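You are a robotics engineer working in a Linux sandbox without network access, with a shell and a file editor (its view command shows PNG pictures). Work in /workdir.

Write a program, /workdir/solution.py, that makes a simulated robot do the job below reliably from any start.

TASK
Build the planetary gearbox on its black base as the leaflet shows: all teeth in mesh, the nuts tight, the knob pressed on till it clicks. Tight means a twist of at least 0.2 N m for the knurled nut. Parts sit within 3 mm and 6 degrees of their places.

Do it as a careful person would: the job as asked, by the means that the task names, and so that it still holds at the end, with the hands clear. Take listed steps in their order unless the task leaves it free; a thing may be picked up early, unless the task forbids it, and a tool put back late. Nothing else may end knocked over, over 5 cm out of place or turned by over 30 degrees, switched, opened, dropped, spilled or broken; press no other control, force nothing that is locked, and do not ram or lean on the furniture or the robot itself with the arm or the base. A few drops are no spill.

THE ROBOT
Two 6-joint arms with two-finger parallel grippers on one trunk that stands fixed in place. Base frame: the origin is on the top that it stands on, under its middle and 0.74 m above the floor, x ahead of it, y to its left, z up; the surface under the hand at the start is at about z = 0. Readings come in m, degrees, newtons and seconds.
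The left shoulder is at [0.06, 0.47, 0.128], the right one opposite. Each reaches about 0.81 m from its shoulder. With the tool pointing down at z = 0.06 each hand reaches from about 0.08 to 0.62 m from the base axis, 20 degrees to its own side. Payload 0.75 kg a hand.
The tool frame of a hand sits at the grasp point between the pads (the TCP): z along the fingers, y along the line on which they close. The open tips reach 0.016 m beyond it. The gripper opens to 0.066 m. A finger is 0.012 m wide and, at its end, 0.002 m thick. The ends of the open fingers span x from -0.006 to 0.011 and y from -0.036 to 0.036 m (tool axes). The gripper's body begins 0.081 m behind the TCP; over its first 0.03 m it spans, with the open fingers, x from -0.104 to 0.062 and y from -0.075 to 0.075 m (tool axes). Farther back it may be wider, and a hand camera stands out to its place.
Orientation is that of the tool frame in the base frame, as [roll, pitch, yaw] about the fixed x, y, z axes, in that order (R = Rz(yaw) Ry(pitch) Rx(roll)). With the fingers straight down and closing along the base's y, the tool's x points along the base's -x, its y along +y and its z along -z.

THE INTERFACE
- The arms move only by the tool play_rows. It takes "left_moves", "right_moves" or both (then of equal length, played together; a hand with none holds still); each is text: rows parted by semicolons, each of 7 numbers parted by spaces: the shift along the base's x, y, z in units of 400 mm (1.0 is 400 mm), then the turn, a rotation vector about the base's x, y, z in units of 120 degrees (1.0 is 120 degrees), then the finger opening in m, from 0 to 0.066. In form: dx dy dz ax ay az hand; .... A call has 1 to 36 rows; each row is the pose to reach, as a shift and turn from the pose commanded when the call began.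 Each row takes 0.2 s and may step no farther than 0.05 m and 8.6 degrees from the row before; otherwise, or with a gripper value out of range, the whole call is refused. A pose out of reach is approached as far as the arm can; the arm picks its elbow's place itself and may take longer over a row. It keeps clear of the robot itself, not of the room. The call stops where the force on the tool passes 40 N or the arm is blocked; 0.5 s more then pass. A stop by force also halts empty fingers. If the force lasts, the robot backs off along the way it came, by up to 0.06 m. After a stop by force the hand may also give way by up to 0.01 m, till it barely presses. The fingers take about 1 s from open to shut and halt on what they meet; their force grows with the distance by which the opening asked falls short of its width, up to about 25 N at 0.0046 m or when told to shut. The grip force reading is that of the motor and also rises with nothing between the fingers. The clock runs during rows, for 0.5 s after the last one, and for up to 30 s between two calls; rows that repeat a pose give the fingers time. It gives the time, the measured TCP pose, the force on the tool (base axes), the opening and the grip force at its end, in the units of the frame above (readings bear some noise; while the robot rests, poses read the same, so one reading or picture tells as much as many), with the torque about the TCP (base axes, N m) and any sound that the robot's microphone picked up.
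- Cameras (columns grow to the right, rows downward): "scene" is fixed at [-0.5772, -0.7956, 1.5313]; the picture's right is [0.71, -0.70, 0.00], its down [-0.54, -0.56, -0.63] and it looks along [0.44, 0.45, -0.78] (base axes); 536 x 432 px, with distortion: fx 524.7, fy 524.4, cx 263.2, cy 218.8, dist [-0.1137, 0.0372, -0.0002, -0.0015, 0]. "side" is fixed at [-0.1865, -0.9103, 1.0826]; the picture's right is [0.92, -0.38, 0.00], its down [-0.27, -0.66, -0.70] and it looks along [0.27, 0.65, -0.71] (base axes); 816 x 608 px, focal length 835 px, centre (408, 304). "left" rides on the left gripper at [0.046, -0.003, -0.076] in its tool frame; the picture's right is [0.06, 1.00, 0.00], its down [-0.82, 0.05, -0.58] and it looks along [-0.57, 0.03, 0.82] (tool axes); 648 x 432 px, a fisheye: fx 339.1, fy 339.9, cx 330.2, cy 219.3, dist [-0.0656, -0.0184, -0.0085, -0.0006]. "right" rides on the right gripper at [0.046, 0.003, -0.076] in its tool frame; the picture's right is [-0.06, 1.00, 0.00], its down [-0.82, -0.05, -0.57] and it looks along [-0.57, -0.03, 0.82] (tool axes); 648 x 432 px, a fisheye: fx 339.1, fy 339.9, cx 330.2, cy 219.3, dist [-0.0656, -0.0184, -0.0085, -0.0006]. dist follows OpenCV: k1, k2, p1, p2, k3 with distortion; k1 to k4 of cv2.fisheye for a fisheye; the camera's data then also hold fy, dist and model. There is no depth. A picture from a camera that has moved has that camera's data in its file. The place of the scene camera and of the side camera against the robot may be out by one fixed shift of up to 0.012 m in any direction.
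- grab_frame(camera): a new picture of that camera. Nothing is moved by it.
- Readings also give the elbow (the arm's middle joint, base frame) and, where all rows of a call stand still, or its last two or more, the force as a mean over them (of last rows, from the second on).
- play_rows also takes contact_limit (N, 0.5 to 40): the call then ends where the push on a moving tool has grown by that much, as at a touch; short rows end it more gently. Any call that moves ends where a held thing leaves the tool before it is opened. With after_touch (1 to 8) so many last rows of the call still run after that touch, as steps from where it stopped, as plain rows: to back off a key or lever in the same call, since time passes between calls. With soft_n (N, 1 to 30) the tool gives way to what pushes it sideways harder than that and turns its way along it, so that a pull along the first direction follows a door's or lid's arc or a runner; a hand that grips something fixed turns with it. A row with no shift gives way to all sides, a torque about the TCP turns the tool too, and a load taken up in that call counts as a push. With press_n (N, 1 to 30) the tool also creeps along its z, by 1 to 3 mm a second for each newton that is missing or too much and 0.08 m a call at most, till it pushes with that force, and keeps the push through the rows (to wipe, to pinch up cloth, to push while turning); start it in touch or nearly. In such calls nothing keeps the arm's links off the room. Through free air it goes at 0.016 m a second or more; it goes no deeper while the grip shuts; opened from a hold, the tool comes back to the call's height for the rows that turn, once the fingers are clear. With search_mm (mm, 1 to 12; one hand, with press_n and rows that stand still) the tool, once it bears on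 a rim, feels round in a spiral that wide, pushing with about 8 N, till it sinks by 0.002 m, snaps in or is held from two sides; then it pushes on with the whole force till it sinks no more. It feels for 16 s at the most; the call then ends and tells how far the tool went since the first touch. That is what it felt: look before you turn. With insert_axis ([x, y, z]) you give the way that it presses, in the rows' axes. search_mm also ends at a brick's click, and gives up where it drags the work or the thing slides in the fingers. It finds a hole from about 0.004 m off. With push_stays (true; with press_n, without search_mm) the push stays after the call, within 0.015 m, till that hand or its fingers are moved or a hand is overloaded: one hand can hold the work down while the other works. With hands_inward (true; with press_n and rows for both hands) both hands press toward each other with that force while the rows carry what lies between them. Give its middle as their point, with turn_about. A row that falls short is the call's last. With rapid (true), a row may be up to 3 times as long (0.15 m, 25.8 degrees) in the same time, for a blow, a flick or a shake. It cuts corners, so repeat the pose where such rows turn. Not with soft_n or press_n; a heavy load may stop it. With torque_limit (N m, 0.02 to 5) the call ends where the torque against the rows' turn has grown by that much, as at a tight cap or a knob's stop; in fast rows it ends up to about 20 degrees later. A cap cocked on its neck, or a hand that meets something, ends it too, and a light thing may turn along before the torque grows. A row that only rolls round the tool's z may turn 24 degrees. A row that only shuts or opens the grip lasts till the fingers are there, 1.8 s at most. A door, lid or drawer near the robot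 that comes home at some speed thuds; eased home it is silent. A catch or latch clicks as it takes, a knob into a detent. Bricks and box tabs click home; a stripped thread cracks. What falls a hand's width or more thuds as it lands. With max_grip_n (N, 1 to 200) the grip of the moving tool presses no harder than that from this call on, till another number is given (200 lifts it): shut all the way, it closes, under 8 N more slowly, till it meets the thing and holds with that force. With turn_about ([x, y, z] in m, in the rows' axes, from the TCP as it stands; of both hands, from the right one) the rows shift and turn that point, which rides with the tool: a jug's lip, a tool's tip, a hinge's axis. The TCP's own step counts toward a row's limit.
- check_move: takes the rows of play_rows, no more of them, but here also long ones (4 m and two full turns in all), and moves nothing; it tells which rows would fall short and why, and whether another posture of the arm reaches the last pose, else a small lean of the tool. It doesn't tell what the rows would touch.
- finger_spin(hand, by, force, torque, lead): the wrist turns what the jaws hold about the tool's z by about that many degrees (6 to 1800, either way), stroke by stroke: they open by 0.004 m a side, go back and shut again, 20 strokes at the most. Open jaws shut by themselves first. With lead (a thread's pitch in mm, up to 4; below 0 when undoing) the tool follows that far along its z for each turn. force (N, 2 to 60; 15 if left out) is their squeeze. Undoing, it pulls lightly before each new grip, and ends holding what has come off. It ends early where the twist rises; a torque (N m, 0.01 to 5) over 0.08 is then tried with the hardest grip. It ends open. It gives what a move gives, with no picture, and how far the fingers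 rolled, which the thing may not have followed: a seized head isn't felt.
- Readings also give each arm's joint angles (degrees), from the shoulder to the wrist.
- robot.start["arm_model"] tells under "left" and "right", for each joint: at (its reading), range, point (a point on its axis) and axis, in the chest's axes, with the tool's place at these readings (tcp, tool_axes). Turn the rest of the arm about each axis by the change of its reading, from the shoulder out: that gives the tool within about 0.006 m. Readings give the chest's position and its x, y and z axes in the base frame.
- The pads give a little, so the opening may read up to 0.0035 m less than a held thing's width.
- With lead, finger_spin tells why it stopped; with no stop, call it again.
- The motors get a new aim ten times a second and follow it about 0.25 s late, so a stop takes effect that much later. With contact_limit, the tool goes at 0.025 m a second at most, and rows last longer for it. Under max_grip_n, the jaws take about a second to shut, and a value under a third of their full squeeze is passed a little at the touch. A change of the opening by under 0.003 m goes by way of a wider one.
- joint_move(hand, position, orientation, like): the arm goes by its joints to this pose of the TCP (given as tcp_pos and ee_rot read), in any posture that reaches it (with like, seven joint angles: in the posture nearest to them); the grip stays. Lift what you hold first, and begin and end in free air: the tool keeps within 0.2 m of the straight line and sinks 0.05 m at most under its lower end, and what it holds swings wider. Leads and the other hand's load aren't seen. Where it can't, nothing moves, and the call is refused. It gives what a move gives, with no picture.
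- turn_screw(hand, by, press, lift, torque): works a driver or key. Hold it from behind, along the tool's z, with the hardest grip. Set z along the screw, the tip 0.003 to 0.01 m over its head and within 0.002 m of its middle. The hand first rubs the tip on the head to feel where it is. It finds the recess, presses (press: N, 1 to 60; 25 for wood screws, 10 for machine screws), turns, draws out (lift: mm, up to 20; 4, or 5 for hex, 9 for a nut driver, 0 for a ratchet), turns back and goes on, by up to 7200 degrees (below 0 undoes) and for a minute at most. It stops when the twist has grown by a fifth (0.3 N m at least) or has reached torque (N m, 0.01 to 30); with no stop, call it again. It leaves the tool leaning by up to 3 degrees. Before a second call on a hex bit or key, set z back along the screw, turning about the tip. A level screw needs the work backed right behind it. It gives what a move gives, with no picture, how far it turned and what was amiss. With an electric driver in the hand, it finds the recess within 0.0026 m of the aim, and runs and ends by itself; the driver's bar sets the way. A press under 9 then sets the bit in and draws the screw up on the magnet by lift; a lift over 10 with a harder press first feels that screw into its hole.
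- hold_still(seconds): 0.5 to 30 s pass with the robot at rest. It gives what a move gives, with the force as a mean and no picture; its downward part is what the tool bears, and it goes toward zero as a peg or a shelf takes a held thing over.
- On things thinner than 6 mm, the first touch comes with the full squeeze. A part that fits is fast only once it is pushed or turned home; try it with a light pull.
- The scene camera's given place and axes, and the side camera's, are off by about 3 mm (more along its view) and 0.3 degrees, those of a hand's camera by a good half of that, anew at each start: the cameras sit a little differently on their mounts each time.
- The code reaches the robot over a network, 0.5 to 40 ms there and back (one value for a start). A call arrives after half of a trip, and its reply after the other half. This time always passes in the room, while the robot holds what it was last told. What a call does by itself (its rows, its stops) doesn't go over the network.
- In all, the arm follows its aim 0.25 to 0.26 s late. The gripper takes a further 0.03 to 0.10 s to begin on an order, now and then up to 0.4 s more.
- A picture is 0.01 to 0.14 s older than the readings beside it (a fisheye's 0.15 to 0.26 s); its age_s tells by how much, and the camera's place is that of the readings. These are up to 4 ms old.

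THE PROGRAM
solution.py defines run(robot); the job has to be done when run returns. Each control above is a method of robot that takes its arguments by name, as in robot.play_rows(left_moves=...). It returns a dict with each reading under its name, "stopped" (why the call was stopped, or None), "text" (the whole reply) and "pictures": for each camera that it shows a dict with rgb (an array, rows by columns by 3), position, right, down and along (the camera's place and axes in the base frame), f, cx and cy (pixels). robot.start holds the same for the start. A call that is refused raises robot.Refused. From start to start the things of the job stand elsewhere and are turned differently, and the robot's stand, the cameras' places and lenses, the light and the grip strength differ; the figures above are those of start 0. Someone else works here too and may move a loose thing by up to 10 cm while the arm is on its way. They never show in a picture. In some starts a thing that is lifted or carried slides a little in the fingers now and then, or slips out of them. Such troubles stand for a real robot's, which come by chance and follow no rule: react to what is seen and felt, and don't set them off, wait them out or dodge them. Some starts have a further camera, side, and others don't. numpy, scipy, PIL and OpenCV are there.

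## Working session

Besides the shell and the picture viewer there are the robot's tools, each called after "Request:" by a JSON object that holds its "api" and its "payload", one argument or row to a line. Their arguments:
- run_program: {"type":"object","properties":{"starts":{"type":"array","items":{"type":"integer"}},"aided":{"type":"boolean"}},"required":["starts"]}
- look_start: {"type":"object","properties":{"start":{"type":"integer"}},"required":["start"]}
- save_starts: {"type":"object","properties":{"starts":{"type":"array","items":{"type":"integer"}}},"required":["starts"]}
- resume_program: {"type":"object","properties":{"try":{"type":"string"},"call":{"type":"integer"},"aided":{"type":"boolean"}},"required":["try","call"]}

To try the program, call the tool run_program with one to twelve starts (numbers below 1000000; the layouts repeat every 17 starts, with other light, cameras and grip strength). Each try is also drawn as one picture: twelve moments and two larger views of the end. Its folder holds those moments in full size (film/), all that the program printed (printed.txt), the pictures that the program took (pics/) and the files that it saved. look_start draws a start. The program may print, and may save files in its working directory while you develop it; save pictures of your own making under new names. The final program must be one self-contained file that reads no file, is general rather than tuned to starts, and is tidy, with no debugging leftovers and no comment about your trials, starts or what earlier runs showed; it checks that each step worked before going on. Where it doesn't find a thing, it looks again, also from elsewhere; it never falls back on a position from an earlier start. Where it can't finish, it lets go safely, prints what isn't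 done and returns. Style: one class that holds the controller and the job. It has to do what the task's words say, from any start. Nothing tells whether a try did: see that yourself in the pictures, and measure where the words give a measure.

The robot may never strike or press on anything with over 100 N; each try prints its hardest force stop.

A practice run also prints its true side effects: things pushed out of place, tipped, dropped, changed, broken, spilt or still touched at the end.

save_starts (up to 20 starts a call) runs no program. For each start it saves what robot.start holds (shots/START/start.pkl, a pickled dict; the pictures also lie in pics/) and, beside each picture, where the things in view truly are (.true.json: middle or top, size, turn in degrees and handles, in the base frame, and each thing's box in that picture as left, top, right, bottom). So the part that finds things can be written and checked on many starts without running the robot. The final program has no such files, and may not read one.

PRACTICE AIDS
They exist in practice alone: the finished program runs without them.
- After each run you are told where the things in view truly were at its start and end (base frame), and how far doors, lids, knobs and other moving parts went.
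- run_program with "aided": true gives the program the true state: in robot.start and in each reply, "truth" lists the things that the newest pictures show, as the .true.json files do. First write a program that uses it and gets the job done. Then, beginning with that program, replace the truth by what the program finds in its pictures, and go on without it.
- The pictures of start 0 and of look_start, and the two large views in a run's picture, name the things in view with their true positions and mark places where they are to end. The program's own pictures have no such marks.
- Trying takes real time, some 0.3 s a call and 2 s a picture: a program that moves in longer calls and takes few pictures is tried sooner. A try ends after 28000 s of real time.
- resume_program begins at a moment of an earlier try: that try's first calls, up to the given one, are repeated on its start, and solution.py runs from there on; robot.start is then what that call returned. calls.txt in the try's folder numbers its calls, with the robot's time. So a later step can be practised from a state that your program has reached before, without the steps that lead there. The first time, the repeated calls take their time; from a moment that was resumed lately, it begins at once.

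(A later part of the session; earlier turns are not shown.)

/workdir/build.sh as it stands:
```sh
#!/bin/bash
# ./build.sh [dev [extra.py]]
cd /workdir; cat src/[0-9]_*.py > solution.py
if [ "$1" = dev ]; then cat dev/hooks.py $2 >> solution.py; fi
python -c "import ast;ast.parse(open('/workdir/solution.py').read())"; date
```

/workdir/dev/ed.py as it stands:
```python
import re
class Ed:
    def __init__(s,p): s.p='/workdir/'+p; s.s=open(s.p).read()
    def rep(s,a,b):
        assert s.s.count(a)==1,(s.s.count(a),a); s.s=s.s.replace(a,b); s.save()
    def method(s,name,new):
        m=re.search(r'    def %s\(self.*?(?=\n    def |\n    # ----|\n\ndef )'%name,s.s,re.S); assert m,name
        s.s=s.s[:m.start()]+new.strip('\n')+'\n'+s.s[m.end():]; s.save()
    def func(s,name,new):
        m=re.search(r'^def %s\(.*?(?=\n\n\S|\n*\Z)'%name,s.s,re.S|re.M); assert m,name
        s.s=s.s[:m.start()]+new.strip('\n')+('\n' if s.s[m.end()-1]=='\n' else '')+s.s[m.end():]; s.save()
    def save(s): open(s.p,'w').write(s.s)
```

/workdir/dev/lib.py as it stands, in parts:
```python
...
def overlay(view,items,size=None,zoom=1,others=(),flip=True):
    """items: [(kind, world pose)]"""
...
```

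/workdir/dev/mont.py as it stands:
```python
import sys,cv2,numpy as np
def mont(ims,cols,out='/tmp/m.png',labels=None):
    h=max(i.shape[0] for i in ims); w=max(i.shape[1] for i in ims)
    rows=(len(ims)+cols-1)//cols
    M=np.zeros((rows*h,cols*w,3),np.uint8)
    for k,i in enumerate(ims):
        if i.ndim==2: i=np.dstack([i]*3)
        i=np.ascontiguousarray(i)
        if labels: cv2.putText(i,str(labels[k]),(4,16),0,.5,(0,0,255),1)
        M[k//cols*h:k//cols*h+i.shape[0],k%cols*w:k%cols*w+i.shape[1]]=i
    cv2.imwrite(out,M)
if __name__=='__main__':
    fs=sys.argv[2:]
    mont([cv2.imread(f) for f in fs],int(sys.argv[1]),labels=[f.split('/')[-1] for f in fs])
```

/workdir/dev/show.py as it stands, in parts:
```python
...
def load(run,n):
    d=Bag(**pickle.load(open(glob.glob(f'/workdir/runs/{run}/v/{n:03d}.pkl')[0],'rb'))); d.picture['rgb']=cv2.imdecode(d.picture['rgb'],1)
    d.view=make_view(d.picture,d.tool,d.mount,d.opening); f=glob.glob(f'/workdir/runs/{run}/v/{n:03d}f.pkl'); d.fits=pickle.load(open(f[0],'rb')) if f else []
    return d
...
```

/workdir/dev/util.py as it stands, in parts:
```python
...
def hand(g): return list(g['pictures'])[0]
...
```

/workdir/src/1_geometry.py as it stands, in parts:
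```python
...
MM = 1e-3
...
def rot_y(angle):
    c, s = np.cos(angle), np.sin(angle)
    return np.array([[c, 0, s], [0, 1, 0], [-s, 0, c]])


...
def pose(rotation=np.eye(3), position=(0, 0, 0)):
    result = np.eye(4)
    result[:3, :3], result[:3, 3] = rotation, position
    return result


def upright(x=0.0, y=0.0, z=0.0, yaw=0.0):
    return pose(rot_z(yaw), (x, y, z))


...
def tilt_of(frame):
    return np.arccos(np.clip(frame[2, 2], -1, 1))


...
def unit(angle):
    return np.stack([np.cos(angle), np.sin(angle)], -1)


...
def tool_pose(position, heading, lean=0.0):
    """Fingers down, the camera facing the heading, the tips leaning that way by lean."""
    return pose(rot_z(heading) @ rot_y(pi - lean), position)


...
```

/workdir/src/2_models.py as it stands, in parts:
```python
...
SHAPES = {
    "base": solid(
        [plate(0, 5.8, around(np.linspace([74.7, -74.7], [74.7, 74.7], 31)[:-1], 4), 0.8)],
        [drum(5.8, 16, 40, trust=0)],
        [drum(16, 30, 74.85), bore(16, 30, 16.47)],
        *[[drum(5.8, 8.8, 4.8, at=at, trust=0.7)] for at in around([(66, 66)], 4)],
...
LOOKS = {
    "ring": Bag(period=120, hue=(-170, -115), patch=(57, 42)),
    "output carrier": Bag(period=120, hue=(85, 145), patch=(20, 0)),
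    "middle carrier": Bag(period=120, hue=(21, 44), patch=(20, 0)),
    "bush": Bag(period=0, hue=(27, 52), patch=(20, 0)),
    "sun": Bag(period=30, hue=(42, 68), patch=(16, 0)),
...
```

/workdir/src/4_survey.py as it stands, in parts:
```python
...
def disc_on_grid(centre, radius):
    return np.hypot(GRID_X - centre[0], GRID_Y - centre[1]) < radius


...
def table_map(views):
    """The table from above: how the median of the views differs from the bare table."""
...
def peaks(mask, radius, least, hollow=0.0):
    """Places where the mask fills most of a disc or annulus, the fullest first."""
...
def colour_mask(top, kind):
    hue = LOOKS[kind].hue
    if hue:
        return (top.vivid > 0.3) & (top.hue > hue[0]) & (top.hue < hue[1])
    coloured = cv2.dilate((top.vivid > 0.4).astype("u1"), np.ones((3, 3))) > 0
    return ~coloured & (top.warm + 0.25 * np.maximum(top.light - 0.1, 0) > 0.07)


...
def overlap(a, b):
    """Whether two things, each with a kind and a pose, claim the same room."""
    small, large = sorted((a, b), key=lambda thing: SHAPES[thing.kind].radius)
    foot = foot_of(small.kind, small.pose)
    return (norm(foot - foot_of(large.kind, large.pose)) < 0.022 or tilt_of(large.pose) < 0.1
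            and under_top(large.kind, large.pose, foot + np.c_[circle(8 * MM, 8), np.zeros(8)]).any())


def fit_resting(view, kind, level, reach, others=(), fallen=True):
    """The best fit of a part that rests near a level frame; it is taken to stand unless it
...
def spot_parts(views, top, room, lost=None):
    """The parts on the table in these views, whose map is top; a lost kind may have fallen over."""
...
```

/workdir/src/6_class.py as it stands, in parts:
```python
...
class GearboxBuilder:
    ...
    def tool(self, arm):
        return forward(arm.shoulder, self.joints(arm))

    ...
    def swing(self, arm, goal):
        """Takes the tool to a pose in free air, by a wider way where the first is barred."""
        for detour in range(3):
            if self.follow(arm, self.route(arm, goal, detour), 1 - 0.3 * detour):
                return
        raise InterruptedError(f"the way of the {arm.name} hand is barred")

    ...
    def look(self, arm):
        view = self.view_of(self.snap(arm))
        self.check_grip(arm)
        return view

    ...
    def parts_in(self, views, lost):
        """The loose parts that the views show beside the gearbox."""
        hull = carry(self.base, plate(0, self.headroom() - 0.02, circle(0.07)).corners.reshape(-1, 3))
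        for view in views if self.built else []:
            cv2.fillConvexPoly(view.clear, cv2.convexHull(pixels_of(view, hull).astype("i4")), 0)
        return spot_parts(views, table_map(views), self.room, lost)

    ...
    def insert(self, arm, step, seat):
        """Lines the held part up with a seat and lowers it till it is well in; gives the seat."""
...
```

Request:
{"api": "run_program", "payload": {
  "starts": [3,5],
  "aided": true
}}

```text
start 3: the program ran to its end; ended at 943 s after 706 calls; force stops 0; side effects: none; picture: runs/020_start3/film.png
truly, at the start (base frame, m): bronze bush middle [0.128, 0.3, 0.008], turned 14.0 degrees; output carrier middle [0.483, -0.023, 0.017], turned 127.0 degrees; middle carrier middle [0.091, -0.314, 0.019], turned -2.0 degrees; planet gear middle [0.494, 0.069, 0.008], turned -49.0 degrees; planet gear middle [0.2, 0.109, 0.008], turned 68.0 degrees; planet gear middle [0.292, 0.071, 0.008], turned -95.0 degrees; planet gear middle [0.394, -0.185, 0.008], turned -159.0 degrees; planet gear middle [0.241, -0.405, 0.008], turned -68.0 degrees; planet gear middle [0.235, -0.125, 0.008], turned 177.0 degrees; ring gear middle [0.337, 0.19, 0.012], turned -68.0 degrees; ring gear middle [0.425, -0.434, 0.012], turned -6.0 degrees; sun gear middle [0.155, -0.119, 0.026], turned -147.0 degrees; gearbox cover middle [0.467, 0.209, 0.009], turned 1.0 degrees; knurled nut middle [0.311, -0.197, 0.008], turned 50.0 degrees; knurled nut middle [0.368, -0.257, 0.008], turned -35.0 degrees; knurled nut middle [0.49, -0.115, 0.008], turned 113.0 degrees
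truly, at the end (base frame, m): bronze bush middle [0.038, 0.297, 0.008], turned -124.0 degrees; output carrier middle [0.253, 0.366, 0.017], turned -162.0 degrees; middle carrier middle [0.102, -0.118, 0.019], turned -142.0 degrees; planet gear middle [0.523, 0.343, 0.008], turned 15.0 degrees; planet gear middle [0.2, 0.109, 0.008], turned 68.0 degrees; planet gear middle [0.292, 0.071, 0.008], turned -95.0 degrees; planet gear middle [0.394, -0.185, 0.008], turned -159.0 degrees; planet gear middle [0.241, -0.405, 0.008], turned -68.0 degrees; planet gear middle [0.235, -0.125, 0.008], turned 177.0 degrees; ring gear middle [0.337, 0.19, 0.012], turned -68.0 degrees; ring gear middle [0.425, -0.434, 0.012], turned -6.0 degrees; sun gear middle [0.183, -0.013, 0.026], turned -76.0 degrees; gearbox cover middle [0.467, 0.209, 0.009], turned 1.0 degrees; knurled nut middle [0.311, -0.197, 0.008], turned 50.0 degrees; knurled nut middle [0.368, -0.257, 0.008], turned -35.0 degrees; knurled nut middle [0.557, -0.376, 0.008], turned 34.0 degrees
nut the nut is not where it was
nut the nut is not where it was
nut not refound
nut the nut is not where it was
nut the nut has moved
nut not refound
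nut NOT righted
planet the planet has moved
planet the planet has moved
planet the planet has moved
planet not refound
planet upright after 5
sun not refound
sun the sun is not where it was
sun not refound
sun upright after 4
knob stopped the knob is not where it was
bush upright after 0
output carrier upright after 0
middle carrier upright after 1
built 0 real 591 cpu 93

start 5: the program ran to its end; ended at 699 s after 505 calls; force stops 0; side effects: none; picture: runs/020_start5/film.png
truly, at the start (base frame, m): bronze bush middle [0.269, 0.159, 0.008], turned -174.0 degrees; output carrier middle [0.179, -0.131, 0.017], turned 25.0 degrees; middle carrier middle [0.432, -0.182, 0.019], turned 72.0 degrees; planet gear middle [0.238, 0.007, 0.008], turned 140.0 degrees; planet gear middle [0.465, -0.011, 0.008], turned 76.0 degrees; planet gear middle [0.185, 0.37, 0.008], turned 137.0 degrees; planet gear middle [0.099, -0.313, 0.008], turned 124.0 degrees; planet gear middle [0.094, -0.223, 0.008], turned 70.0 degrees; planet gear middle [0.323, -0.178, 0.008], turned 126.0 degrees; ring gear middle [0.47, 0.302, 0.012], turned -106.0 degrees; ring gear middle [0.407, -0.33, 0.012], turned -167.0 degrees; sun gear middle [0.263, -0.271, 0.026], turned -110.0 degrees; gearbox cover middle [0.433, 0.195, 0.009], turned 28.0 degrees; knurled nut middle [0.434, 0.075, 0.008], turned 93.0 degrees; knurled nut middle [0.528, -0.34, 0.008], turned 146.0 degrees; knurled nut middle [0.186, -0.208, 0.008], turned -5.0 degrees
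truly, at the end (base frame, m): bronze bush middle [0.193, -0.353, 0.008], turned 153.0 degrees; output carrier middle [0.138, 0.083, 0.017], turned 42.0 degrees; middle carrier middle [0.154, -0.075, 0.019], turned 18.0 degrees; planet gear middle [0.238, 0.007, 0.008], turned 140.0 degrees; planet gear middle [0.465, -0.011, 0.008], turned 76.0 degrees; planet gear middle [0.185, 0.37, 0.008], turned 137.0 degrees; planet gear middle [0.099, -0.313, 0.008], turned 124.0 degrees; planet gear middle [0.033, 0.27, 0.017], turned -7.0 degrees; planet gear middle [0.323, -0.178, 0.008], turned 126.0 degrees; ring gear middle [0.47, 0.302, 0.012], turned -106.0 degrees; ring gear middle [0.407, -0.33, 0.012], turned -167.0 degrees; sun gear middle [0.291, -0.546, 0.026], turned -37.0 degrees; gearbox cover middle [0.433, 0.195, 0.009], turned 28.0 degrees; knurled nut middle [0.336, -0.545, 0.012], turned -117.0 degrees; knurled nut middle [0.528, -0.34, 0.008], turned 146.0 degrees; knurled nut middle [0.186, -0.208, 0.008], turned -5.0 degrees
nut not refound
nut upright after 1
planet not refound
planet upright after 1
sun upright after 0
knob not refound
knob upright after 2
bush upright after 0
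output carrier upright after 1
middle carrier upright after 1
built 0 real 456 cpu 74
```

```bash
cd /workdir; grep -v '^ *\. ' runs/020_start3/dev.txt | grep -v '=settle\|=fingers' | cut -c1-230 | head -120
```

```text
 get_bearings t=0 c=0
 =get_bearings[54] ('[345.0 -48.9 0.0]r[0.0 0.0 -0.3]', ['[0.0 -0.1 0.0 -0.8 -0.3 -2.5]', '[-0.1 0.1 -0.0 0.8 1.0 2.4]'], 'bu co kn mi nu nu nu? nu? ou pl pl pl pl pl pl ri ri su')
 TOPPLE nut 2.5939387383679238
 pick t=61 c=54 right nut
  =sight_loose #1 q0.52/156 [-2.1 -2.0 0.7]r[0.0 0.0 1.7] z0.7 tilt0
  =sight_loose #2 q0.44/154 [0.2 -0.5 0.7]r[0.0 0.0 3.4] z1.4 tilt0
  =sight_held #3 q0.50/138 [-0.3 -0.0 -0.2]r[-0.1 -1.9 0.2] gap 25.1
 let_go t=90 c=73 right
  =open_place [252.7 -560.9 29.5] lean -50 q [-24  22 117   0  90   0]
 =look_for[2] bu co kn mi nu nu nu? nu@90 ou pl pl pl pl pl pl ri ri su
 TRUTH [([0.311, -0.197, 0.008], 50.0, 0), ([0.368, -0.257, 0.008], -35.0, 0), ([0.244, -0.561, 0.012], 69.0, 90)]
 =plan right cost 13 from [-58.9 -570.3] lean 45 q [-113   12  135  -18   75  -14] tilt90 False
 plan cpu 0.2
 pick t=110 c=84 right nut
  =sight_loose #5 q0.18/38 [-9.4 2.6 0.0]r[0.0 -0.0 84.8] z0.0 tilt90
  !!INT pick 116.4 the nut is not where it was
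 let_go t=116 c=88 right
 let_go cpu 0.0
 =look_for[2] bu co kn mi nu nu nu? nu@50 ou pl pl pl pl pl pl ri ri su
 look_for cpu 1.5
 TRUTH [([0.311, -0.197, 0.008], 50.0, 0), ([0.368, -0.257, 0.008], -35.0, 0), ([0.244, -0.561, 0.012], 69.0, 90)]
 =plan right cost 10 from [188.0 -442.0] lean 10 q [ -9   6 140  14  72  -6] tilt50 False
 plan cpu 0.2
 pick t=122 c=93 right nut
  =sight_loose #7 q0.19/45 [-9.6 -9.1 -0.0]r[-36.0 -92.2 -9.3] z-0.0 tilt50
  !!INT pick 129.8 the nut is not where it was
 let_go t=130 c=97 right
 let_go cpu 0.0
 =look_for[2] bu co kn mi nu nu nu? ou pl pl pl pl pl pl ri ri su
 look_for cpu 1.0
 TRUTH [([0.311, -0.197, 0.008], 50.0, 0), ([0.368, -0.257, 0.008], -35.0, 0), ([0.244, -0.561, 0.012], 69.0, 90)]
 =hunt[62] bu co kn mi nu nu nu@50? nu@90? ou pl pl pl pl pl pl ri ri su
 =plan left cost 82 from [412.2 199.2] lean 35 q [-39  37  73   4  82  14] tilt50 False
 plan cpu 0.5
 pick t=204 c=164 left nut
  =sight_loose #29 q0.19/45 [-6.6 -24.1 -0.0]r[-8.2 8.1 12.4] z-0.0 tilt50
  !!INT pick 221.1 the nut is not where it was
 let_go t=221 c=170 left
 let_go cpu 0.0
 =look_for[2] bu co kn mi nu nu nu@90? ou pl pl pl pl pl pl ri ri su
 look_for cpu 1.9
 TRUTH [([0.311, -0.197, 0.008], 50.0, 0), ([0.368, -0.257, 0.008], -35.0, 0), ([0.244, -0.561, 0.012], 69.0, 90)]
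 =plan right cost 83 from [252.2 -564.0] lean -70 q [-29 -25 161   9  24 -18] tilt90 False
 plan cpu 0.3
 pick t=227 c=175 right nut
  =sight_loose #31 q0.40/100 [-14.7 4.4 0.4]r[-0.0 0.0 178.2] z0.4 tilt90
  !!INT pick 236.8 the nut has moved
 let_go t=237 c=180 right
 let_go cpu 0.0
 =look_for[2] bu co kn mi nu nu nu@90? ou pl pl pl pl pl pl ri ri su
 look_for cpu 0.4
 TRUTH [([0.311, -0.197, 0.008], 50.0, 0), ([0.368, -0.257, 0.008], -35.0, 0), ([0.244, -0.561, 0.012], 69.0, 90)]
 =plan right cost 48 from [237.4 -559.6] lean 45 q [-23  21 118  -2  85  -2] tilt90 False
 plan cpu 0.3
 pick t=243 c=185 right nut
  =sight_loose #33 q0.41/102 [-1.8 1.6 0.0]r[0.0 -0.0 -1.3] z0.4 tilt90
  =sight_loose #34 q0.43/150 [0.3 -0.2 0.1]r[-0.0 -0.0 0.1] z0.5 tilt90
  =sight_held #35 q0.56/143 [0.3 -0.2 -0.0]r[-0.0 -0.9 -0.2] gap 23.2
 let_go t=264 c=202 right
  =open_place [548.9 -373.9 22.8] lean 44 q [ 24  26 103 -56  40  99]
 let_go cpu 1.6
 =look_for[2] bu co kn mi nu nu ou pl pl pl pl pl pl ri ri su
 look_for cpu 0.1
 TRUTH [([0.311, -0.197, 0.008], 50.0, 0), ([0.368, -0.257, 0.008], -35.0, 0), ([0.557, -0.376, 0.008], 34.0, 0)]
 =hunt[62] bu co kn mi nu nu nu? nu@50? ou pl pl pl pl pl pl ri ri su
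 TOPPLE planet 1.1107277509738802
 pick t=351 c=275 left planet
  =sight_loose #57 q0.59/458 [-1.0 -0.6 0.6]r[0.0 0.0 -0.3] z0.6 tilt0
  =sight_loose #58 q0.52/469 [-0.6 0.2 -0.3]r[0.0 0.0 0.0] z0.3 tilt0
  =sight_held #59 q0.48/369 [0.4 0.0 0.0]r[-0.1 -0.5 0.3] gap 32.3
 let_go t=383 c=294 left
  =open_place [243.7 360.5 29.5] lean -50 q [-31  22 115   0  91   0]
 =look_for[2] bu co kn mi nu nu nu? nu@50? ou pl pl pl pl pl pl@90 ri ri su
 TRUTH [([0.232, 0.368, 0.017], -121.0, 90), ([0.2, 0.109, 0.008], 68.0, 0), ([0.292, 0.071, 0.008], -95.0, 0), ([0.394, -0.185, 0.008], -159.0, 0), ([0.241, -0.405, 0.008], -68.0, 0), ([0.235, -0.125, 0.008], 177.0, 0)]
 =plan left cost 32 from [237.7 364.2] lean -70 q [-30 -28 160   0  27   0] tilt90 False
 plan cpu 0.1
 pick t=400 c=304 left planet
  =sight_loose #61 q0.52/276 [-14.0 8.4 0.2]r[-0.0 -0.0 179.2] z0.3 tilt90
  !!INT pick 407.1 the planet has moved
 let_go t=407 c=308 left
 let_go cpu 0.0
 =look_for[2] bu co kn mi nu nu nu? nu@50? ou pl pl pl pl pl pl@90 ri ri su
 look_for cpu 0.9
 TRUTH [([0.232, 0.368, 0.017], -121.0, 90), ([0.2, 0.109, 0.008], 68.0, 0), ([0.292, 0.071, 0.008], -95.0, 0), ([0.394, -0.185, 0.008], -159.0, 0), ([0.241, -0.405, 0.008], -68.0, 0), ([0.235, -0.125, 0.008], 177.0, 0)]
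 =plan left cost 12 from [223.6 372.6] lean 45 q [-31  19 119   0  86   0] tilt90 False
 plan cpu 0.1
 pick t=413 c=313 left planet
  =sight_loose #63 q0.51/227 [14.4 -8.7 -0.1]r[-0.0 0.0 -179.0] z0.2 tilt90
  !!INT pick 420.4 the planet has moved
 let_go t=420 c=318 left
 let_go cpu 0.0
 =look_for[2] bu co kn mi nu nu nu? nu@50? ou pl pl pl pl pl pl@90 ri ri su
 look_for cpu 0.7
 TRUTH [([0.232, 0.368, 0.017], -121.0, 90), ([0.2, 0.109, 0.008], 68.0, 0), ([0.292, 0.071, 0.008], -95.0, 0), ([0.394, -0.185, 0.008], -159.0, 0), ([0.241, -0.405, 0.008], -68.0, 0), ([0.235, -0.125, 0.008], 177.0, 0)]
 =plan left cost 51 from [238.0 363.9] lean -90 q [-31 -14 147   0  47   0] tilt90 False
 plan cpu 0.1
 pick t=426 c=323 left planet
  =sight_loose #65 q0.57/248 [-13.9 8.7 0.2]r[0.0 -0.0 179.5] z0.4 tilt90
  !!INT pick 432.1 the planet has moved
 let_go t=432 c=327 left
 let_go cpu 0.0
 =look_for[2] bu co kn mi nu nu nu? nu@50? ou pl pl pl pl pl pl@90 ri ri su
 look_for cpu 1.0
 TRUTH [([0.232, 0.368, 0.017], -121.0, 90), ([0.2, 0.109, 0.008], 68.0, 0), ([0.292, 0.071, 0.008], -95.0, 0), ([0.394, -0.185, 0.008], -159.0, 0), ([0.241, -0.405, 0.008], -68.0, 0), ([0.235, -0.125, 0.008], 177.0, 0)]
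 =plan left cost 33 from [224.0 372.6] lean 65 q [-31   4 130   0  69   0] tilt90 False
 plan cpu 0.1
 pick t=437 c=332 left planet
  =sight_loose #67 q0.59/265 [0.1 -0.1 0.2]r[0.0 -0.0 -0.0] z0.6 tilt90
  =sight_loose #68 q0.57/315 [0.1 -0.4 0.2]r[0.0 -0.0 0.2] z0.8 tilt90
  =sight_held #69 q0.46/170 [0.0 -0.4 0.0]r[-0.1 -0.0 0.4] gap 32.2
 let_go t=450 c=343 left
  =open_place [516.5 338.1 26.8] lean 65 q [ -29   23  108   57   40 -101]
 let_go cpu 1.4
 =look_for[2] bu co kn mi nu nu nu? nu@50? ou pl pl pl pl pl ri ri su
 look_for cpu 1.2
 TRUTH [([0.523, 0.343, 0.008], 15.0, 0), ([0.2, 0.109, 0.008], 68.0, 0), ([0.292, 0.071, 0.008], -95.0, 0), ([0.394, -0.185, 0.008], -159.0, 0), ([0.241, -0.405, 0.008], -68.0, 0), ([0.235, -0.125, 0.008], 177.0, 0)]
 =hunt[61] bu co kn mi nu nu nu ou pl pl pl pl pl pl ri ri su
 =plan left cost 10 from [520.4 343.1] lean 16 q [-13  23  99  -6  42  20] tilt0 True
 plan cpu 0.1
 TOPPLE sun 0.7069491251020137
```

```bash
cd /workdir && grep -v '^ *\. ' runs/020_start3/dev.txt | grep -v '=settle\|=fingers\|cpu\|^ let_go' | cut -c1-150 | sed -n '/TOPPLE sun/,$p'; echo; grep -v '^ *\. ' runs/020_start5/dev.txt | grep -v '=settle\|=fingers\|cpu\|^ let_go\|^ pick' | cut -c1-130
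```

```text
 TOPPLE sun 0.7069491251020137
 pick t=535 c=414 left sun
  =sight_loose #91 q0.59/573 [1.3 -4.3 0.8]r[0.0 0.0 -0.6] z0.8 tilt0
  =sight_loose #92 q0.56/645 [-0.6 0.9 0.9]r[0.0 0.0 -0.2] z1.7 tilt0
  =sight_held #93 q0.52/452 [0.3 -0.0 0.0]r[0.1 -1.0 0.1] gap 10.6
  =open_place [83.7 183.1 29.5] lean -50 q [-84  32  97   0 100   0]
 =look_for[2] bu co kn mi nu nu nu ou pl pl pl pl pl pl ri ri
 TRUTH [([0.082, 0.192, 0.017], -175.0, 90)]
 =hunt[61] bu co kn mi nu nu nu? ou pl pl pl pl pl pl ri ri su@90
 =plan left cost 30 from [79.7 202.4] lean -70 q [-85 -18 154   0  24   0] tilt90 False
 pick t=651 c=505 left sun
  =sight_loose #115 q0.34/321 [-1.2 0.2 0.3]r[0.0 -0.0 0.0] z0.3 tilt90
  !!INT pick 666.2 the sun is not where it was
 =look_for[2] bu co kn mi nu nu nu? ou pl pl pl pl pl pl ri ri su@90
 TRUTH [([0.082, 0.192, 0.017], -175.0, 90)]
 =plan left cost 12 from [77.9 218.2] lean 45 q [-85  30  98   0  95   0] tilt90 False
 pick t=672 c=515 left sun
  =sight_loose #117 q0.46/407 [-0.4 0.5 -0.0]r[-0.0 0.0 0.1] z0.0 tilt90
  =sight_loose #118 q0.44/518 [0.2 -0.4 0.1]r[-0.0 -0.0 -0.2] z0.1 tilt90
  =sight_held #119 q0.56/552 [-0.1 0.1 0.1]r[0.1 0.7 -0.4] gap 10.5
  =open_place [176.0 -11.3 42.4] lean 46 q [-88  24 102  53  42 -95]
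 =look_for[2] bu co kn mi nu nu nu? ou pl pl pl pl pl pl ri ri
 TRUTH [([0.183, -0.013, 0.026], -76.0, 0)]
 =hunt[61] bu co kn mi nu nu nu? ou pl pl pl pl pl pl ri ri su
 =plan right cost 0 from [179.4 -9.8] lean 0 q [75 31 82  0 66  2] tilt0 True
 TOPPLE knob 4.515179804880811
 pick t=773 c=601 right knob
  =sight_loose #141 q0.14/55 [25.0 -6.9 9.7]r[41.0 -43.9 4.2] z-0.1 tilt60
  !!INT pick 787.2 the knob is not where it was
 TOPPLE bush 4.8306198997561385
 pick t=787 c=606 left bush
  =sight_loose #142 q0.56/377 [-1.0 -2.2 -1.1]r[0.0 0.0 -4.2] z-1.2 tilt0
  =sight_loose #143 q0.46/316 [0.3 0.2 0.3]r[0.0 0.0 3.0] z-0.9 tilt0
  =sight_held #144 q0.53/296 [0.2 0.1 -0.0]r[0.0 0.2 -0.1] gap 39.1
  =open_place [31.9 257.2 29.5] lean -50 q [-97  22 115   0  91   0]
 =look_for[2] bu co mi nu nu nu? ou pl pl pl pl pl pl ri ri su
 TRUTH [([0.038, 0.297, 0.008], -124.0, 0)]
 =plan left cost 12 from [36.4 297.3] lean -16 q [-95  -5 141  -1  60  -4] tilt0 True
 TOPPLE output carrier 5.093818620571803
 pick t=828 c=633 left output carrier
  =sight_loose #146 q0.68/699 [-1.0 -1.1 -0.5]r[0.0 0.0 -0.1] z-0.6 tilt0
  =sight_loose #147 q0.64/741 [0.1 -0.2 0.1]r[0.0 0.0 -0.0] z-0.5 tilt0
  =sight_held #148 q0.62/597 [1.0 0.5 0.0]r[0.6 0.4 1.6] gap 52.2
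  =open_place [298.2 340.7 39.4] lean -50 q [-29  28 101   1  99   1]
 =look_for[2] bu co mi nu nu nu? ou pl pl pl pl pl pl ri ri su
 TRUTH [([0.253, 0.366, 0.017], -162.0, 0)]
 =plan left cost 14 from [260.2 368.5] lean -16 q [-21   1 131  -2  62  -7] tilt0 True
 TOPPLE middle carrier 14.752366890883101
 pick t=867 c=659 right middle carrier
  =sight_loose #150 q0.65/687 [0.7 -0.7 0.9]r[0.0 0.0 -0.1] z1.1 tilt0
  =sight_loose #151 q0.55/753 [0.4 -0.4 -0.2]r[0.0 0.0 -0.3] z0.8 tilt0
  =sight_held #152 q0.52/615 [-0.0 -0.5 -0.0]r[-0.8 -1.1 -2.0] gap 52.5
  =open_place [168.0 -196.9 40.4] lean -50 q [ 69  32  95  -1 102  -1]
 =look_for[2] bu co mi@71 nu nu nu? ou pl pl pl pl pl pl ri ri su
 TRUTH [([0.172, -0.216, 0.029], -106.0, 71)]
 =plan right cost 5 from [163.2 -231.9] lean 25 q [ 69  25 101  -2  98  -3] tilt71 False
 pick t=909 c=684 right middle carrier
  =sight_loose #154 q0.48/475 [-0.1 0.4 0.3]r[0.0 -0.0 0.1] z0.5 tilt71
  =sight_loose #155 q0.47/461 [0.2 -0.3 0.2]r[-0.0 -0.0 -0.0] z0.7 tilt71
  =sight_held #156 q0.54/186 [-0.1 -0.1 -0.0]r[0.0 -0.1 0.3] gap 16.8
  =open_place [81.9 -132.9 32.8] lean 25 q [ 99   3 131 -36  38  88]
 =look_for[2] bu co mi nu nu nu? ou pl pl pl pl pl pl ri ri su
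 TRUTH [([0.102, -0.118, 0.019], -142.0, 0)]
 =plan right cost 3 from [102.2 -113.6] lean 0 q [ 81  11 114   0  53  13] tilt0 True

 get_bearings t=0 c=0
 =get_bearings[54] ('[349.3 -54.1 0.0]r[0.0 0.0 -1.0]', ['[0.0 -0.0 -0.0 -0.9 -1.3 0.6]', '[-0.0 0.1 0.0 -1.5 0.2 1.9]'], 'bu co k
 TOPPLE nut 2.574046685209561
  =sight_loose #1 q0.45/126 [-1.4 4.5 0.3]r[0.0 0.0 -4.4] z0.3 tilt0
  =sight_loose #2 q0.34/114 [0.5 0.1 0.9]r[0.0 0.0 -6.7] z1.2 tilt0
  =sight_held #3 q0.39/103 [-0.5 -0.3 -0.0]r[0.0 0.1 -0.5] gap 24.8
  =open_place [333.5 -563.4 29.5] lean -50 q [-18  33  96   0 100   0]
 =look_for[2] bu co kn mi nu nu? ou pl pl pl pl pl pl ri ri su
 TRUTH [([0.33, -0.554, 0.012], 67.0, 90), ([0.528, -0.34, 0.008], 146.0, 0), ([0.186, -0.208, 0.008], -5.0, 0)]
 =hunt[62] bu co kn mi nu nu? nu? ou pl pl pl pl pl ri ri su
 =plan left cost 53 from [467.5 -15.9] lean 24 q [-46  49  55 -13  54  34] tilt0 True
 TOPPLE planet 2.06829493491443
  =sight_loose #25 q0.55/438 [6.7 -1.1 1.6]r[0.0 0.0 -0.4] z1.6 tilt0
  =sight_loose #26 q0.54/486 [-0.3 0.7 0.3]r[0.0 0.0 0.1] z1.9 tilt0
  =sight_held #27 q0.60/442 [-0.1 0.1 0.0]r[-0.1 -1.1 -0.0] gap 32.4
  =open_place [36.5 255.0 29.5] lean -50 q [-97  22 116   0  91   0]
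 =look_for[2] bu co kn mi nu nu? nu? ou pl pl pl pl ri ri su
 TRUTH [([0.238, 0.007, 0.008], 140.0, 0), ([0.465, -0.011, 0.008], 76.0, 0), ([0.185, 0.37, 0.008], 137.0, 0), ([0.099, -0.313, 0
 =hunt[61] bu co kn mi nu nu? ou pl pl pl pl pl pl@90 ri ri su
 =plan left cost 20 from [467.5 -18.1] lean 24 q [-44  53  47 -18  63  51] tilt0 True
 TOPPLE sun 4.62269100429561
  =sight_loose #49 q0.53/522 [1.4 -1.3 1.2]r[0.0 0.0 -0.9] z1.2 tilt0
  =sight_loose #50 q0.44/516 [0.4 -0.2 0.9]r[0.0 0.0 0.3] z2.2 tilt0
  =sight_held #51 q0.45/384 [1.1 0.0 0.0]r[0.1 -0.5 0.3] gap 10.6
  =open_place [331.0 -562.7 29.5] lean -50 q [-18  32  97   0  99   0]
 =look_for[2] bu co kn mi nu nu? ou pl pl pl pl pl pl@90 ri ri su
 TRUTH [([0.291, -0.546, 0.026], -37.0, 0)]
 =plan right cost 1 from [285.5 -548.4] lean 0 q [-19  -7 138   0  48 -11] tilt0 True
 TOPPLE knob 2.6458570135714625
  =sight_loose #53 q0.54/341 [-3.0 1.5 1.3]r[0.0 0.0 2.0] z1.2 tilt0
  =sight_loose #54 q0.50/339 [0.4 0.1 0.6]r[0.0 0.0 -1.6] z1.8 tilt0
  =sight_held #55 q0.53/267 [1.4 0.0 0.0]r[0.0 -1.3 0.5] gap 40.1
  =open_place [222.5 -324.8 29.5] lean -50 q [ 40  23 115   0  91   0]
 =look_for[2] bu co kn@90 mi nu nu? ou pl pl pl pl pl pl@90 ri ri su
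 TRUTH []
 =plan right cost 14 from [203.4 -350.5] lean 45 q [ 40  20 117   0  87   0] tilt90 False
  =sight_loose #57 q0.40/214 [-0.3 1.1 0.7]r[-0.0 0.0 -0.4] z0.9 tilt90
  =sight_loose #58 q0.40/276 [-0.0 0.5 0.8]r[-0.0 -0.0 0.3] z1.7 tilt90
  =sight_held #59 q0.51/269 [0.4 0.2 0.0]r[-0.0 1.5 -0.1] gap 40.5
  =open_place [548.0 -553.2 35.8] lean 46 q [  2  25 103 -54  41  97]
 =look_for[2] bu co mi nu nu? ou pl pl pl pl pl pl@90 ri ri su
 TRUTH []
 =hunt[62] bu co kn mi nu nu? nu? ou pl pl pl pl pl ri ri su
 =plan right cost 0 from [543.4 -558.3] lean 0 q [-10  34  77   0  68   6] tilt0 True
 TOPPLE bush 0.5185152355484409
  =sight_loose #81 q0.50/338 [-4.8 3.5 1.8]r[0.0 0.0 3.6] z1.7 tilt0
  =sight_loose #82 q0.49/330 [0.2 -0.6 1.3]r[0.0 0.0 0.6] z3.0 tilt0
  =sight_held #83 q0.52/278 [0.6 0.0 0.0]r[-0.0 0.3 1.1] gap 39.1
  =open_place [220.9 -326.3 29.5] lean -50 q [ 40  22 115   0  91   0]
 =look_for[2] bu co kn mi nu nu? nu? ou pl pl pl pl pl ri ri su
 TRUTH [([0.193, -0.353, 0.008], 153.0, 0)]
 =plan right cost 1 from [189.3 -355.6] lean 0 q [ 40 -18 152   0  45  -4] tilt0 True
 TOPPLE output carrier 1.4271882662661293
  =sight_loose #85 q0.64/703 [6.9 -1.2 0.5]r[0.0 0.0 0.3] z0.6 tilt0
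  =sight_loose #86 q0.59/687 [0.3 -0.0 0.3]r[0.0 0.0 0.0] z0.8 tilt0
  =sight_held #87 q0.59/562 [0.3 0.7 0.0]r[0.7 0.6 2.0] gap 52.2
  =open_place [166.4 215.8 39.5] lean -50 q [-68  28 101   1  99   1]
 =look_for[2] bu co kn mi nu nu? nu? ou@46 pl pl pl pl pl ri ri su
 TRUTH [([0.146, 0.274, 0.016], 29.0, 45)]
 =plan left cost 6 from [146.6 255.5] lean -25 q [-62 -23 152 -13  31  31] tilt46 False
  =sight_loose #89 q0.64/402 [1.8 -0.1 0.1]r[-0.0 0.0 -0.6] z0.3 tilt46
  =sight_loose #90 q0.60/567 [0.0 0.7 0.7]r[-0.0 0.0 0.3] z1.1 tilt46
  =sight_held #91 q0.64/580 [-0.8 0.1 0.1]r[-0.5 0.8 -0.4] gap 16.7
  =open_place [146.1 40.0 25.6] lean -24 q [-78  40  71   0  91   0]
 =look_for[2] bu co kn mi nu nu? nu? ou pl pl pl pl pl ri ri su
 TRUTH [([0.138, 0.083, 0.017], 42.0, 0)]
 =plan right cost 3 from [137.7 76.4] lean 0 q [82 47 53  0 78 11] tilt0 True
 TOPPLE middle carrier 4.431051995576153
  =sight_loose #93 q0.59/724 [-0.2 2.4 1.3]r[0.0 0.0 0.2] z1.2 tilt0
  =sight_loose #94 q0.49/650 [0.1 -0.0 0.3]r[0.0 0.0 -0.0] z1.6 tilt0
  =sight_held #95 q0.48/566 [-0.2 0.8 0.1]r[0.3 -0.9 2.5] gap 52.7
  =open_place [80.3 -171.8 40.2] lean -50 q [ 70  28 102  22  94  21]
 =look_for[2] bu co kn mi@71? nu nu? nu? ou pl pl pl pl pl ri ri su
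 TRUTH [([0.071, -0.178, 0.019], -44.0, 71)]
 =plan right cost 10 from [49.0 -185.9] lean 20 q [ 70  24 106  26  93  26] tilt71 False
  =sight_loose #97 q0.42/417 [-0.1 0.2 0.8]r[-0.0 0.0 -0.2] z1.2 tilt71
  =sight_loose #98 q0.49/436 [0.1 0.6 1.4]r[0.0 -0.0 0.0] z2.6 tilt71
  =sight_held #99 q0.57/193 [-0.1 0.1 0.0]r[0.0 0.3 -0.2] gap 16.7
  =open_place [140.8 -107.1 32.1] lean 20 q [ 76   4 128   0  26   0]
 =look_for[2] bu co kn mi nu nu? nu? ou pl pl pl pl pl ri ri su
 TRUTH [([0.154, -0.075, 0.019], 18.0, 0)]
 =plan right cost 4 from [146.6 -78.1] lean 0 q [ 78  19 102   0  57  31] tilt0 True
```

```bash
cd /workdir && cat dev/show.py dev/lib.py | head -70; python dev/show.py "20/3:4,6,36,70" 0.75 2
```

```text
# show.py run n1,n2.. [zoom|c(rop)] [cols]
exec(open('/workdir/dev/lib.py').read())
def load(run,n):
    d=Bag(**pickle.load(open(glob.glob(f'/workdir/runs/{run}/v/{n:03d}.pkl')[0],'rb'))); d.picture['rgb']=cv2.imdecode(d.picture['rgb'],1)
    d.view=make_view(d.picture,d.tool,d.mount,d.opening); f=glob.glob(f'/workdir/runs/{run}/v/{n:03d}f.pkl'); d.fits=pickle.load(open(f[0],'rb')) if f else []
    return d
if __name__=='__main__':
    ims=[];lab=[]; zoom=float(sys.argv[2]) if len(sys.argv)>2 else .8
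    for spec in sys.argv[1].split():
        run,ns=spec.split(':'); run='%03d_start%s'%(int(run.split('/')[0]),run.split('/')[1])
        for n in ns.split(','):
            d=load(run,abs(int(n))); best={}
            for k,T,q in sorted(d.fits,key=lambda f:f[2]): best[k]=T
            ims.append(overlay(d.view,list(best.items()) if int(n)>0 else [],zoom=zoom)); lab.append(run[9:]+':'+n)
    mont(ims,int(sys.argv[3]) if len(sys.argv)>3 else min(3,len(ims)),labels=lab)
import glob,pickle,json,time,sys
sys.path.insert(0,'/workdir/dev')
for f in sorted(glob.glob('/workdir/src/[0-9]_*.py')): exec(compile(open(f).read(),f,'exec'))
from mont import mont
np.set_printoptions(suppress=True,linewidth=200,precision=2)
cv2.setNumThreads(1)
MOUNT={'left':pose(rot_exp([-.4901,-.461,1.4599]),[.0464,-.0028,-.076]),'right':pose(rot_exp([-.469,-.4971,1.5744]),[.0464,.0028,-.076])}
def oldshots(path):
    L=pickle.load(open(glob.glob(f'/workdir/runs/{path}/log.pkl')[0],'rb')); out=[]
    for n,kw,r,c in L:
        if n=='grab_frame' and 'reading' in r and kw['camera'] in MOUNT:
            h=kw['camera']; p=r['pictures'][h]; out.append(Bag(hand=h,picture=p,tool=camera_pose(p)@inverse(MOUNT[h]),opening=r['reading'][h+'_opening'],tag=r.get('tag')))
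    return out
NAMES={'bronze bush':'bush','planet gear':'planet','ring gear':'ring','sun gear':'sun','gearbox cover':'cover','knurled nut':'nut'}
def true_pose(t):
    k=NAMES.get(t['name'],t['name']); yaw=rad(t['yaw']); off={'output carrier':(7.3,0),'middle carrier':(7.3,0),'cover':(0,16.2),'ring':(0,9.1)}.get(k,(0,0))
    T=upright(*t['centre'][:2],t['foot_top_z'][0],yaw)@upright(-off[0]*MM,-off[1]*MM,0,rad(-30) if k in('ring','cover') else 0)
    return k,T
def truth(n):
    out={}
    for f in glob.glob(f'/workdir/shots/{n%17}/pics/*.true.json'):
        for t in json.load(open(f))['things']: out[(t['name'],*t['centre'])]=true_pose(t)
    return list(out.values())
def overlay(view,items,size=None,zoom=1,others=(),flip=True):
    """items: [(kind, world pose)]"""
    uv=[draw_edges(view,edges_in_view(view,alone(k),T,[o for j,o in enumerate(items) if j!=i]+list(others)),T)[0] for i,(k,T) in enumerate(items)]
    if size and len(uv[0]):
        c=(uv[0].max(0)+uv[0].min(0))/2; zoom=size/(np.ptp(uv[0],axis=0).max()*1.15+16); o=c-size/2/zoom; dim=(size,size)
    else: o=np.zeros(2); dim=(int(648*zoom),int(432*zoom))
    im=cv2.warpAffine(np.clip(view.image[:,:,::-1],0,255).astype('u1'),np.c_[np.eye(2)*zoom,-o*zoom],dim,flags=cv2.INTER_CUBIC)
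    for i,u in enumerate(uv):
        for p in (u-o)*zoom: cv2.circle(im,tuple(np.round(p*16).astype(int)),10 if zoom<1.5 else 16,[(255,0,255),(0,255,0),(0,255,255),(255,255,0)][min(i,1+i%3)],-1,cv2.LINE_AA,4)
    return np.ascontiguousarray(im[::-1,::-1]) if flip else im
```

View /tmp/m.png

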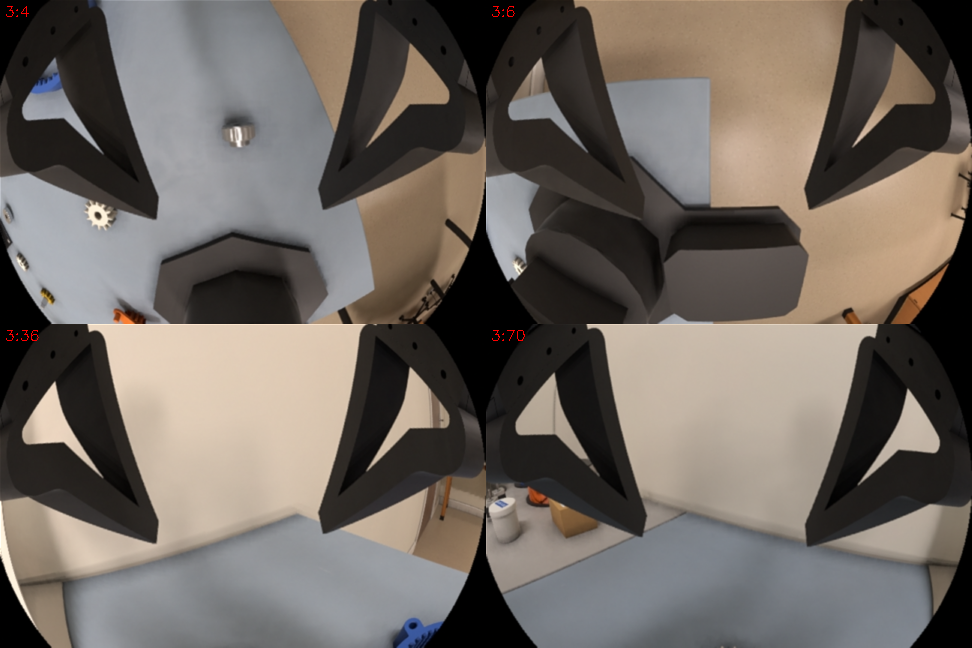

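```bash
cd /workdir && cp -r src src_bak20 && python - <<'EOF'
import sys; sys.path.insert(0,'dev')
from ed import Ed
e=Ed('src/6_class.py')
e.method('look_for','''
    def look_for(self, arm, kind):
        """Notes the likeliest part of a kind that lies near the place under this hand."""
        place = self.tool(arm)[:2, 3]
        heading = np.arctan2(*(place - arm.shoulder[:2])[::-1])
        radius = np.clip(norm(place - arm.shoulder[:2]) - 0.05, 0.2, 0.45)
        self.swing(arm, tool_pose(np.r_[arm.shoulder[:2] + radius * unit(heading), 0.16], heading))
        self.loose += [part for part in self.parts_in([self.look(arm)], kind)
                       if part.kind == kind and norm(part.pose[:2, 3] - place) < 0.15
                       and not any(overlap(part, known) for known in self.loose)][:1]
''')
e=Ed('src/2_models.py')
e.func('alike','''
def alike(kind, frame):
    """The poses in which a part is no different from the part at this pose."""
    frames = [frame]
    if kind == "planet" and tilt_of(frame) > 0.1:
        frames.append(frame @ pose(rot_y(pi), (0, 0, SHAPES[kind].height)))
    return [each @ upright(yaw=yaw) for each in frames
            for yaw in rad(np.arange(0, 360, LOOKS[kind].period or 15))]
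''')
EOF
python dev/show.py "20/3:141 20/5:4,28" 0.7 3
```

```text
(no output)
```

View /tmp/m.png

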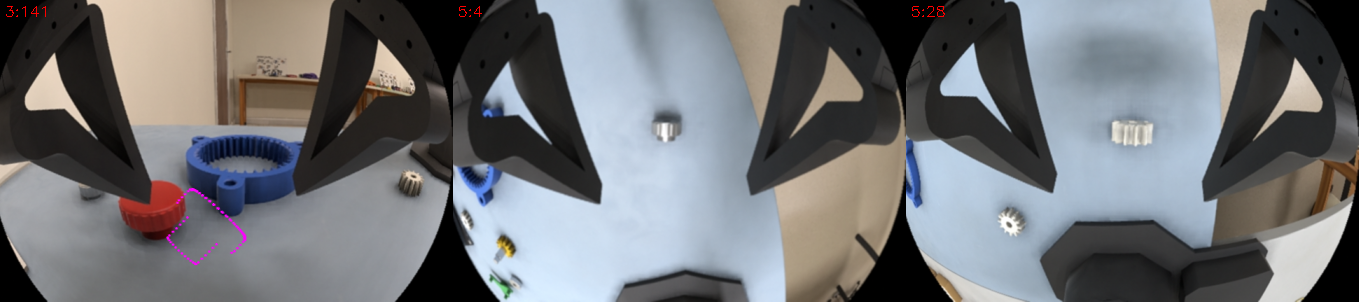

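```bash
cd /workdir/dev && cat > t_fallen.py <<'EOF'
exec(open('/workdir/dev/show.py').read().split("if __name__")[0])
ims=[]
for run,n,kind,p in [('020_start5',4,'nut',(.33,-.554)),('020_start5',28,'planet',(.033,.27)),('020_start3',4,'nut',(.244,-.561)),('020_start3',94,'sun',(.082,.192))]:
    d=load(run,n); top=table_map([d.view]); m=colour_mask(top,kind)
    pk=peaks(m&disc_on_grid(p,.1),LOOKS[kind].patch[0]*MM,.35)
    print(kind,np.array(pk))
    f=fit_resting(d.view,kind,upright(*p),30); print(f.quality,deg(tilt_of(f.pose)),f.pose[:3,3]*1e3)
    room=Bag(free=disc_on_grid(p,.15))
    print([(x.kind,round(x.quality,2),round(deg(tilt_of(x.pose))),(x.pose[:2,3]*1e3).round()) for x in spot_parts([d.view],top,room,kind)])
    ims.append(overlay(d.view,[(kind,f.pose)],size=300))
mont(ims,4)
EOF
python t_fallen.py
```

```text
nut [[ 0.33 -0.64]
 [ 0.32 -0.56]]
0.3423500640503574 0.0 [ 328.15 -558.5     0.04]
[('nut', np.float64(0.34), 0, array([ 328., -559.]))]
planet [[ 0.04  0.27]
 [-0.05  0.23]]
0.3662739081464981 90.0 [ 39.6  277.57  16.71]
[('planet', np.float64(0.37), 90, array([ 40., 278.]))]
nut [[ 0.25 -0.65]
 [ 0.24 -0.56]]
0.2879097433727124 90.0 [ 239.5  -573.41   13.04]
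[('nut', np.float64(0.34), 50, array([ 137., -478.])), ('nut', np.float64(0.31), 90, array([ 239., -574.]))]
sun [[0.08 0.22]]
0.3961847440274702 90.0 [ 77.55 218.44  16.69]
[('bush', np.float64(0.65), 0, array([127., 300.])), ('planet', np.float64(0.56), 0, array([198., 108.])), ('sun', np.float64(0.38), 90, array([ 78., 219.]))]
```

View /tmp/m.png

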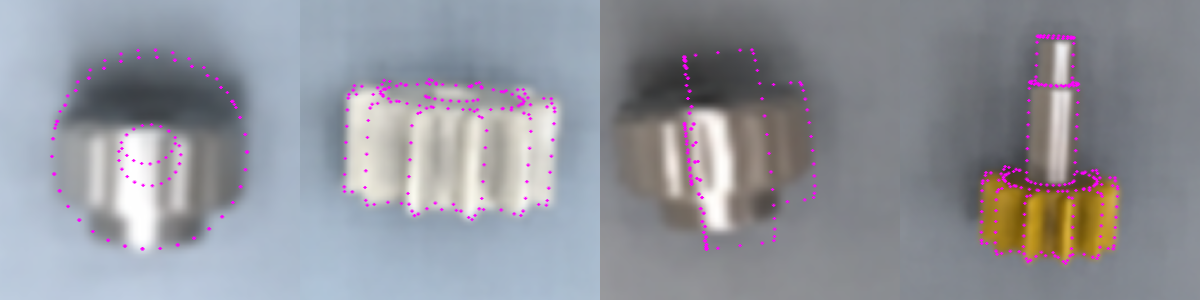

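```bash
cd /workdir && ./build.sh dev
```

```text
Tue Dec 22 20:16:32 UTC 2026
```

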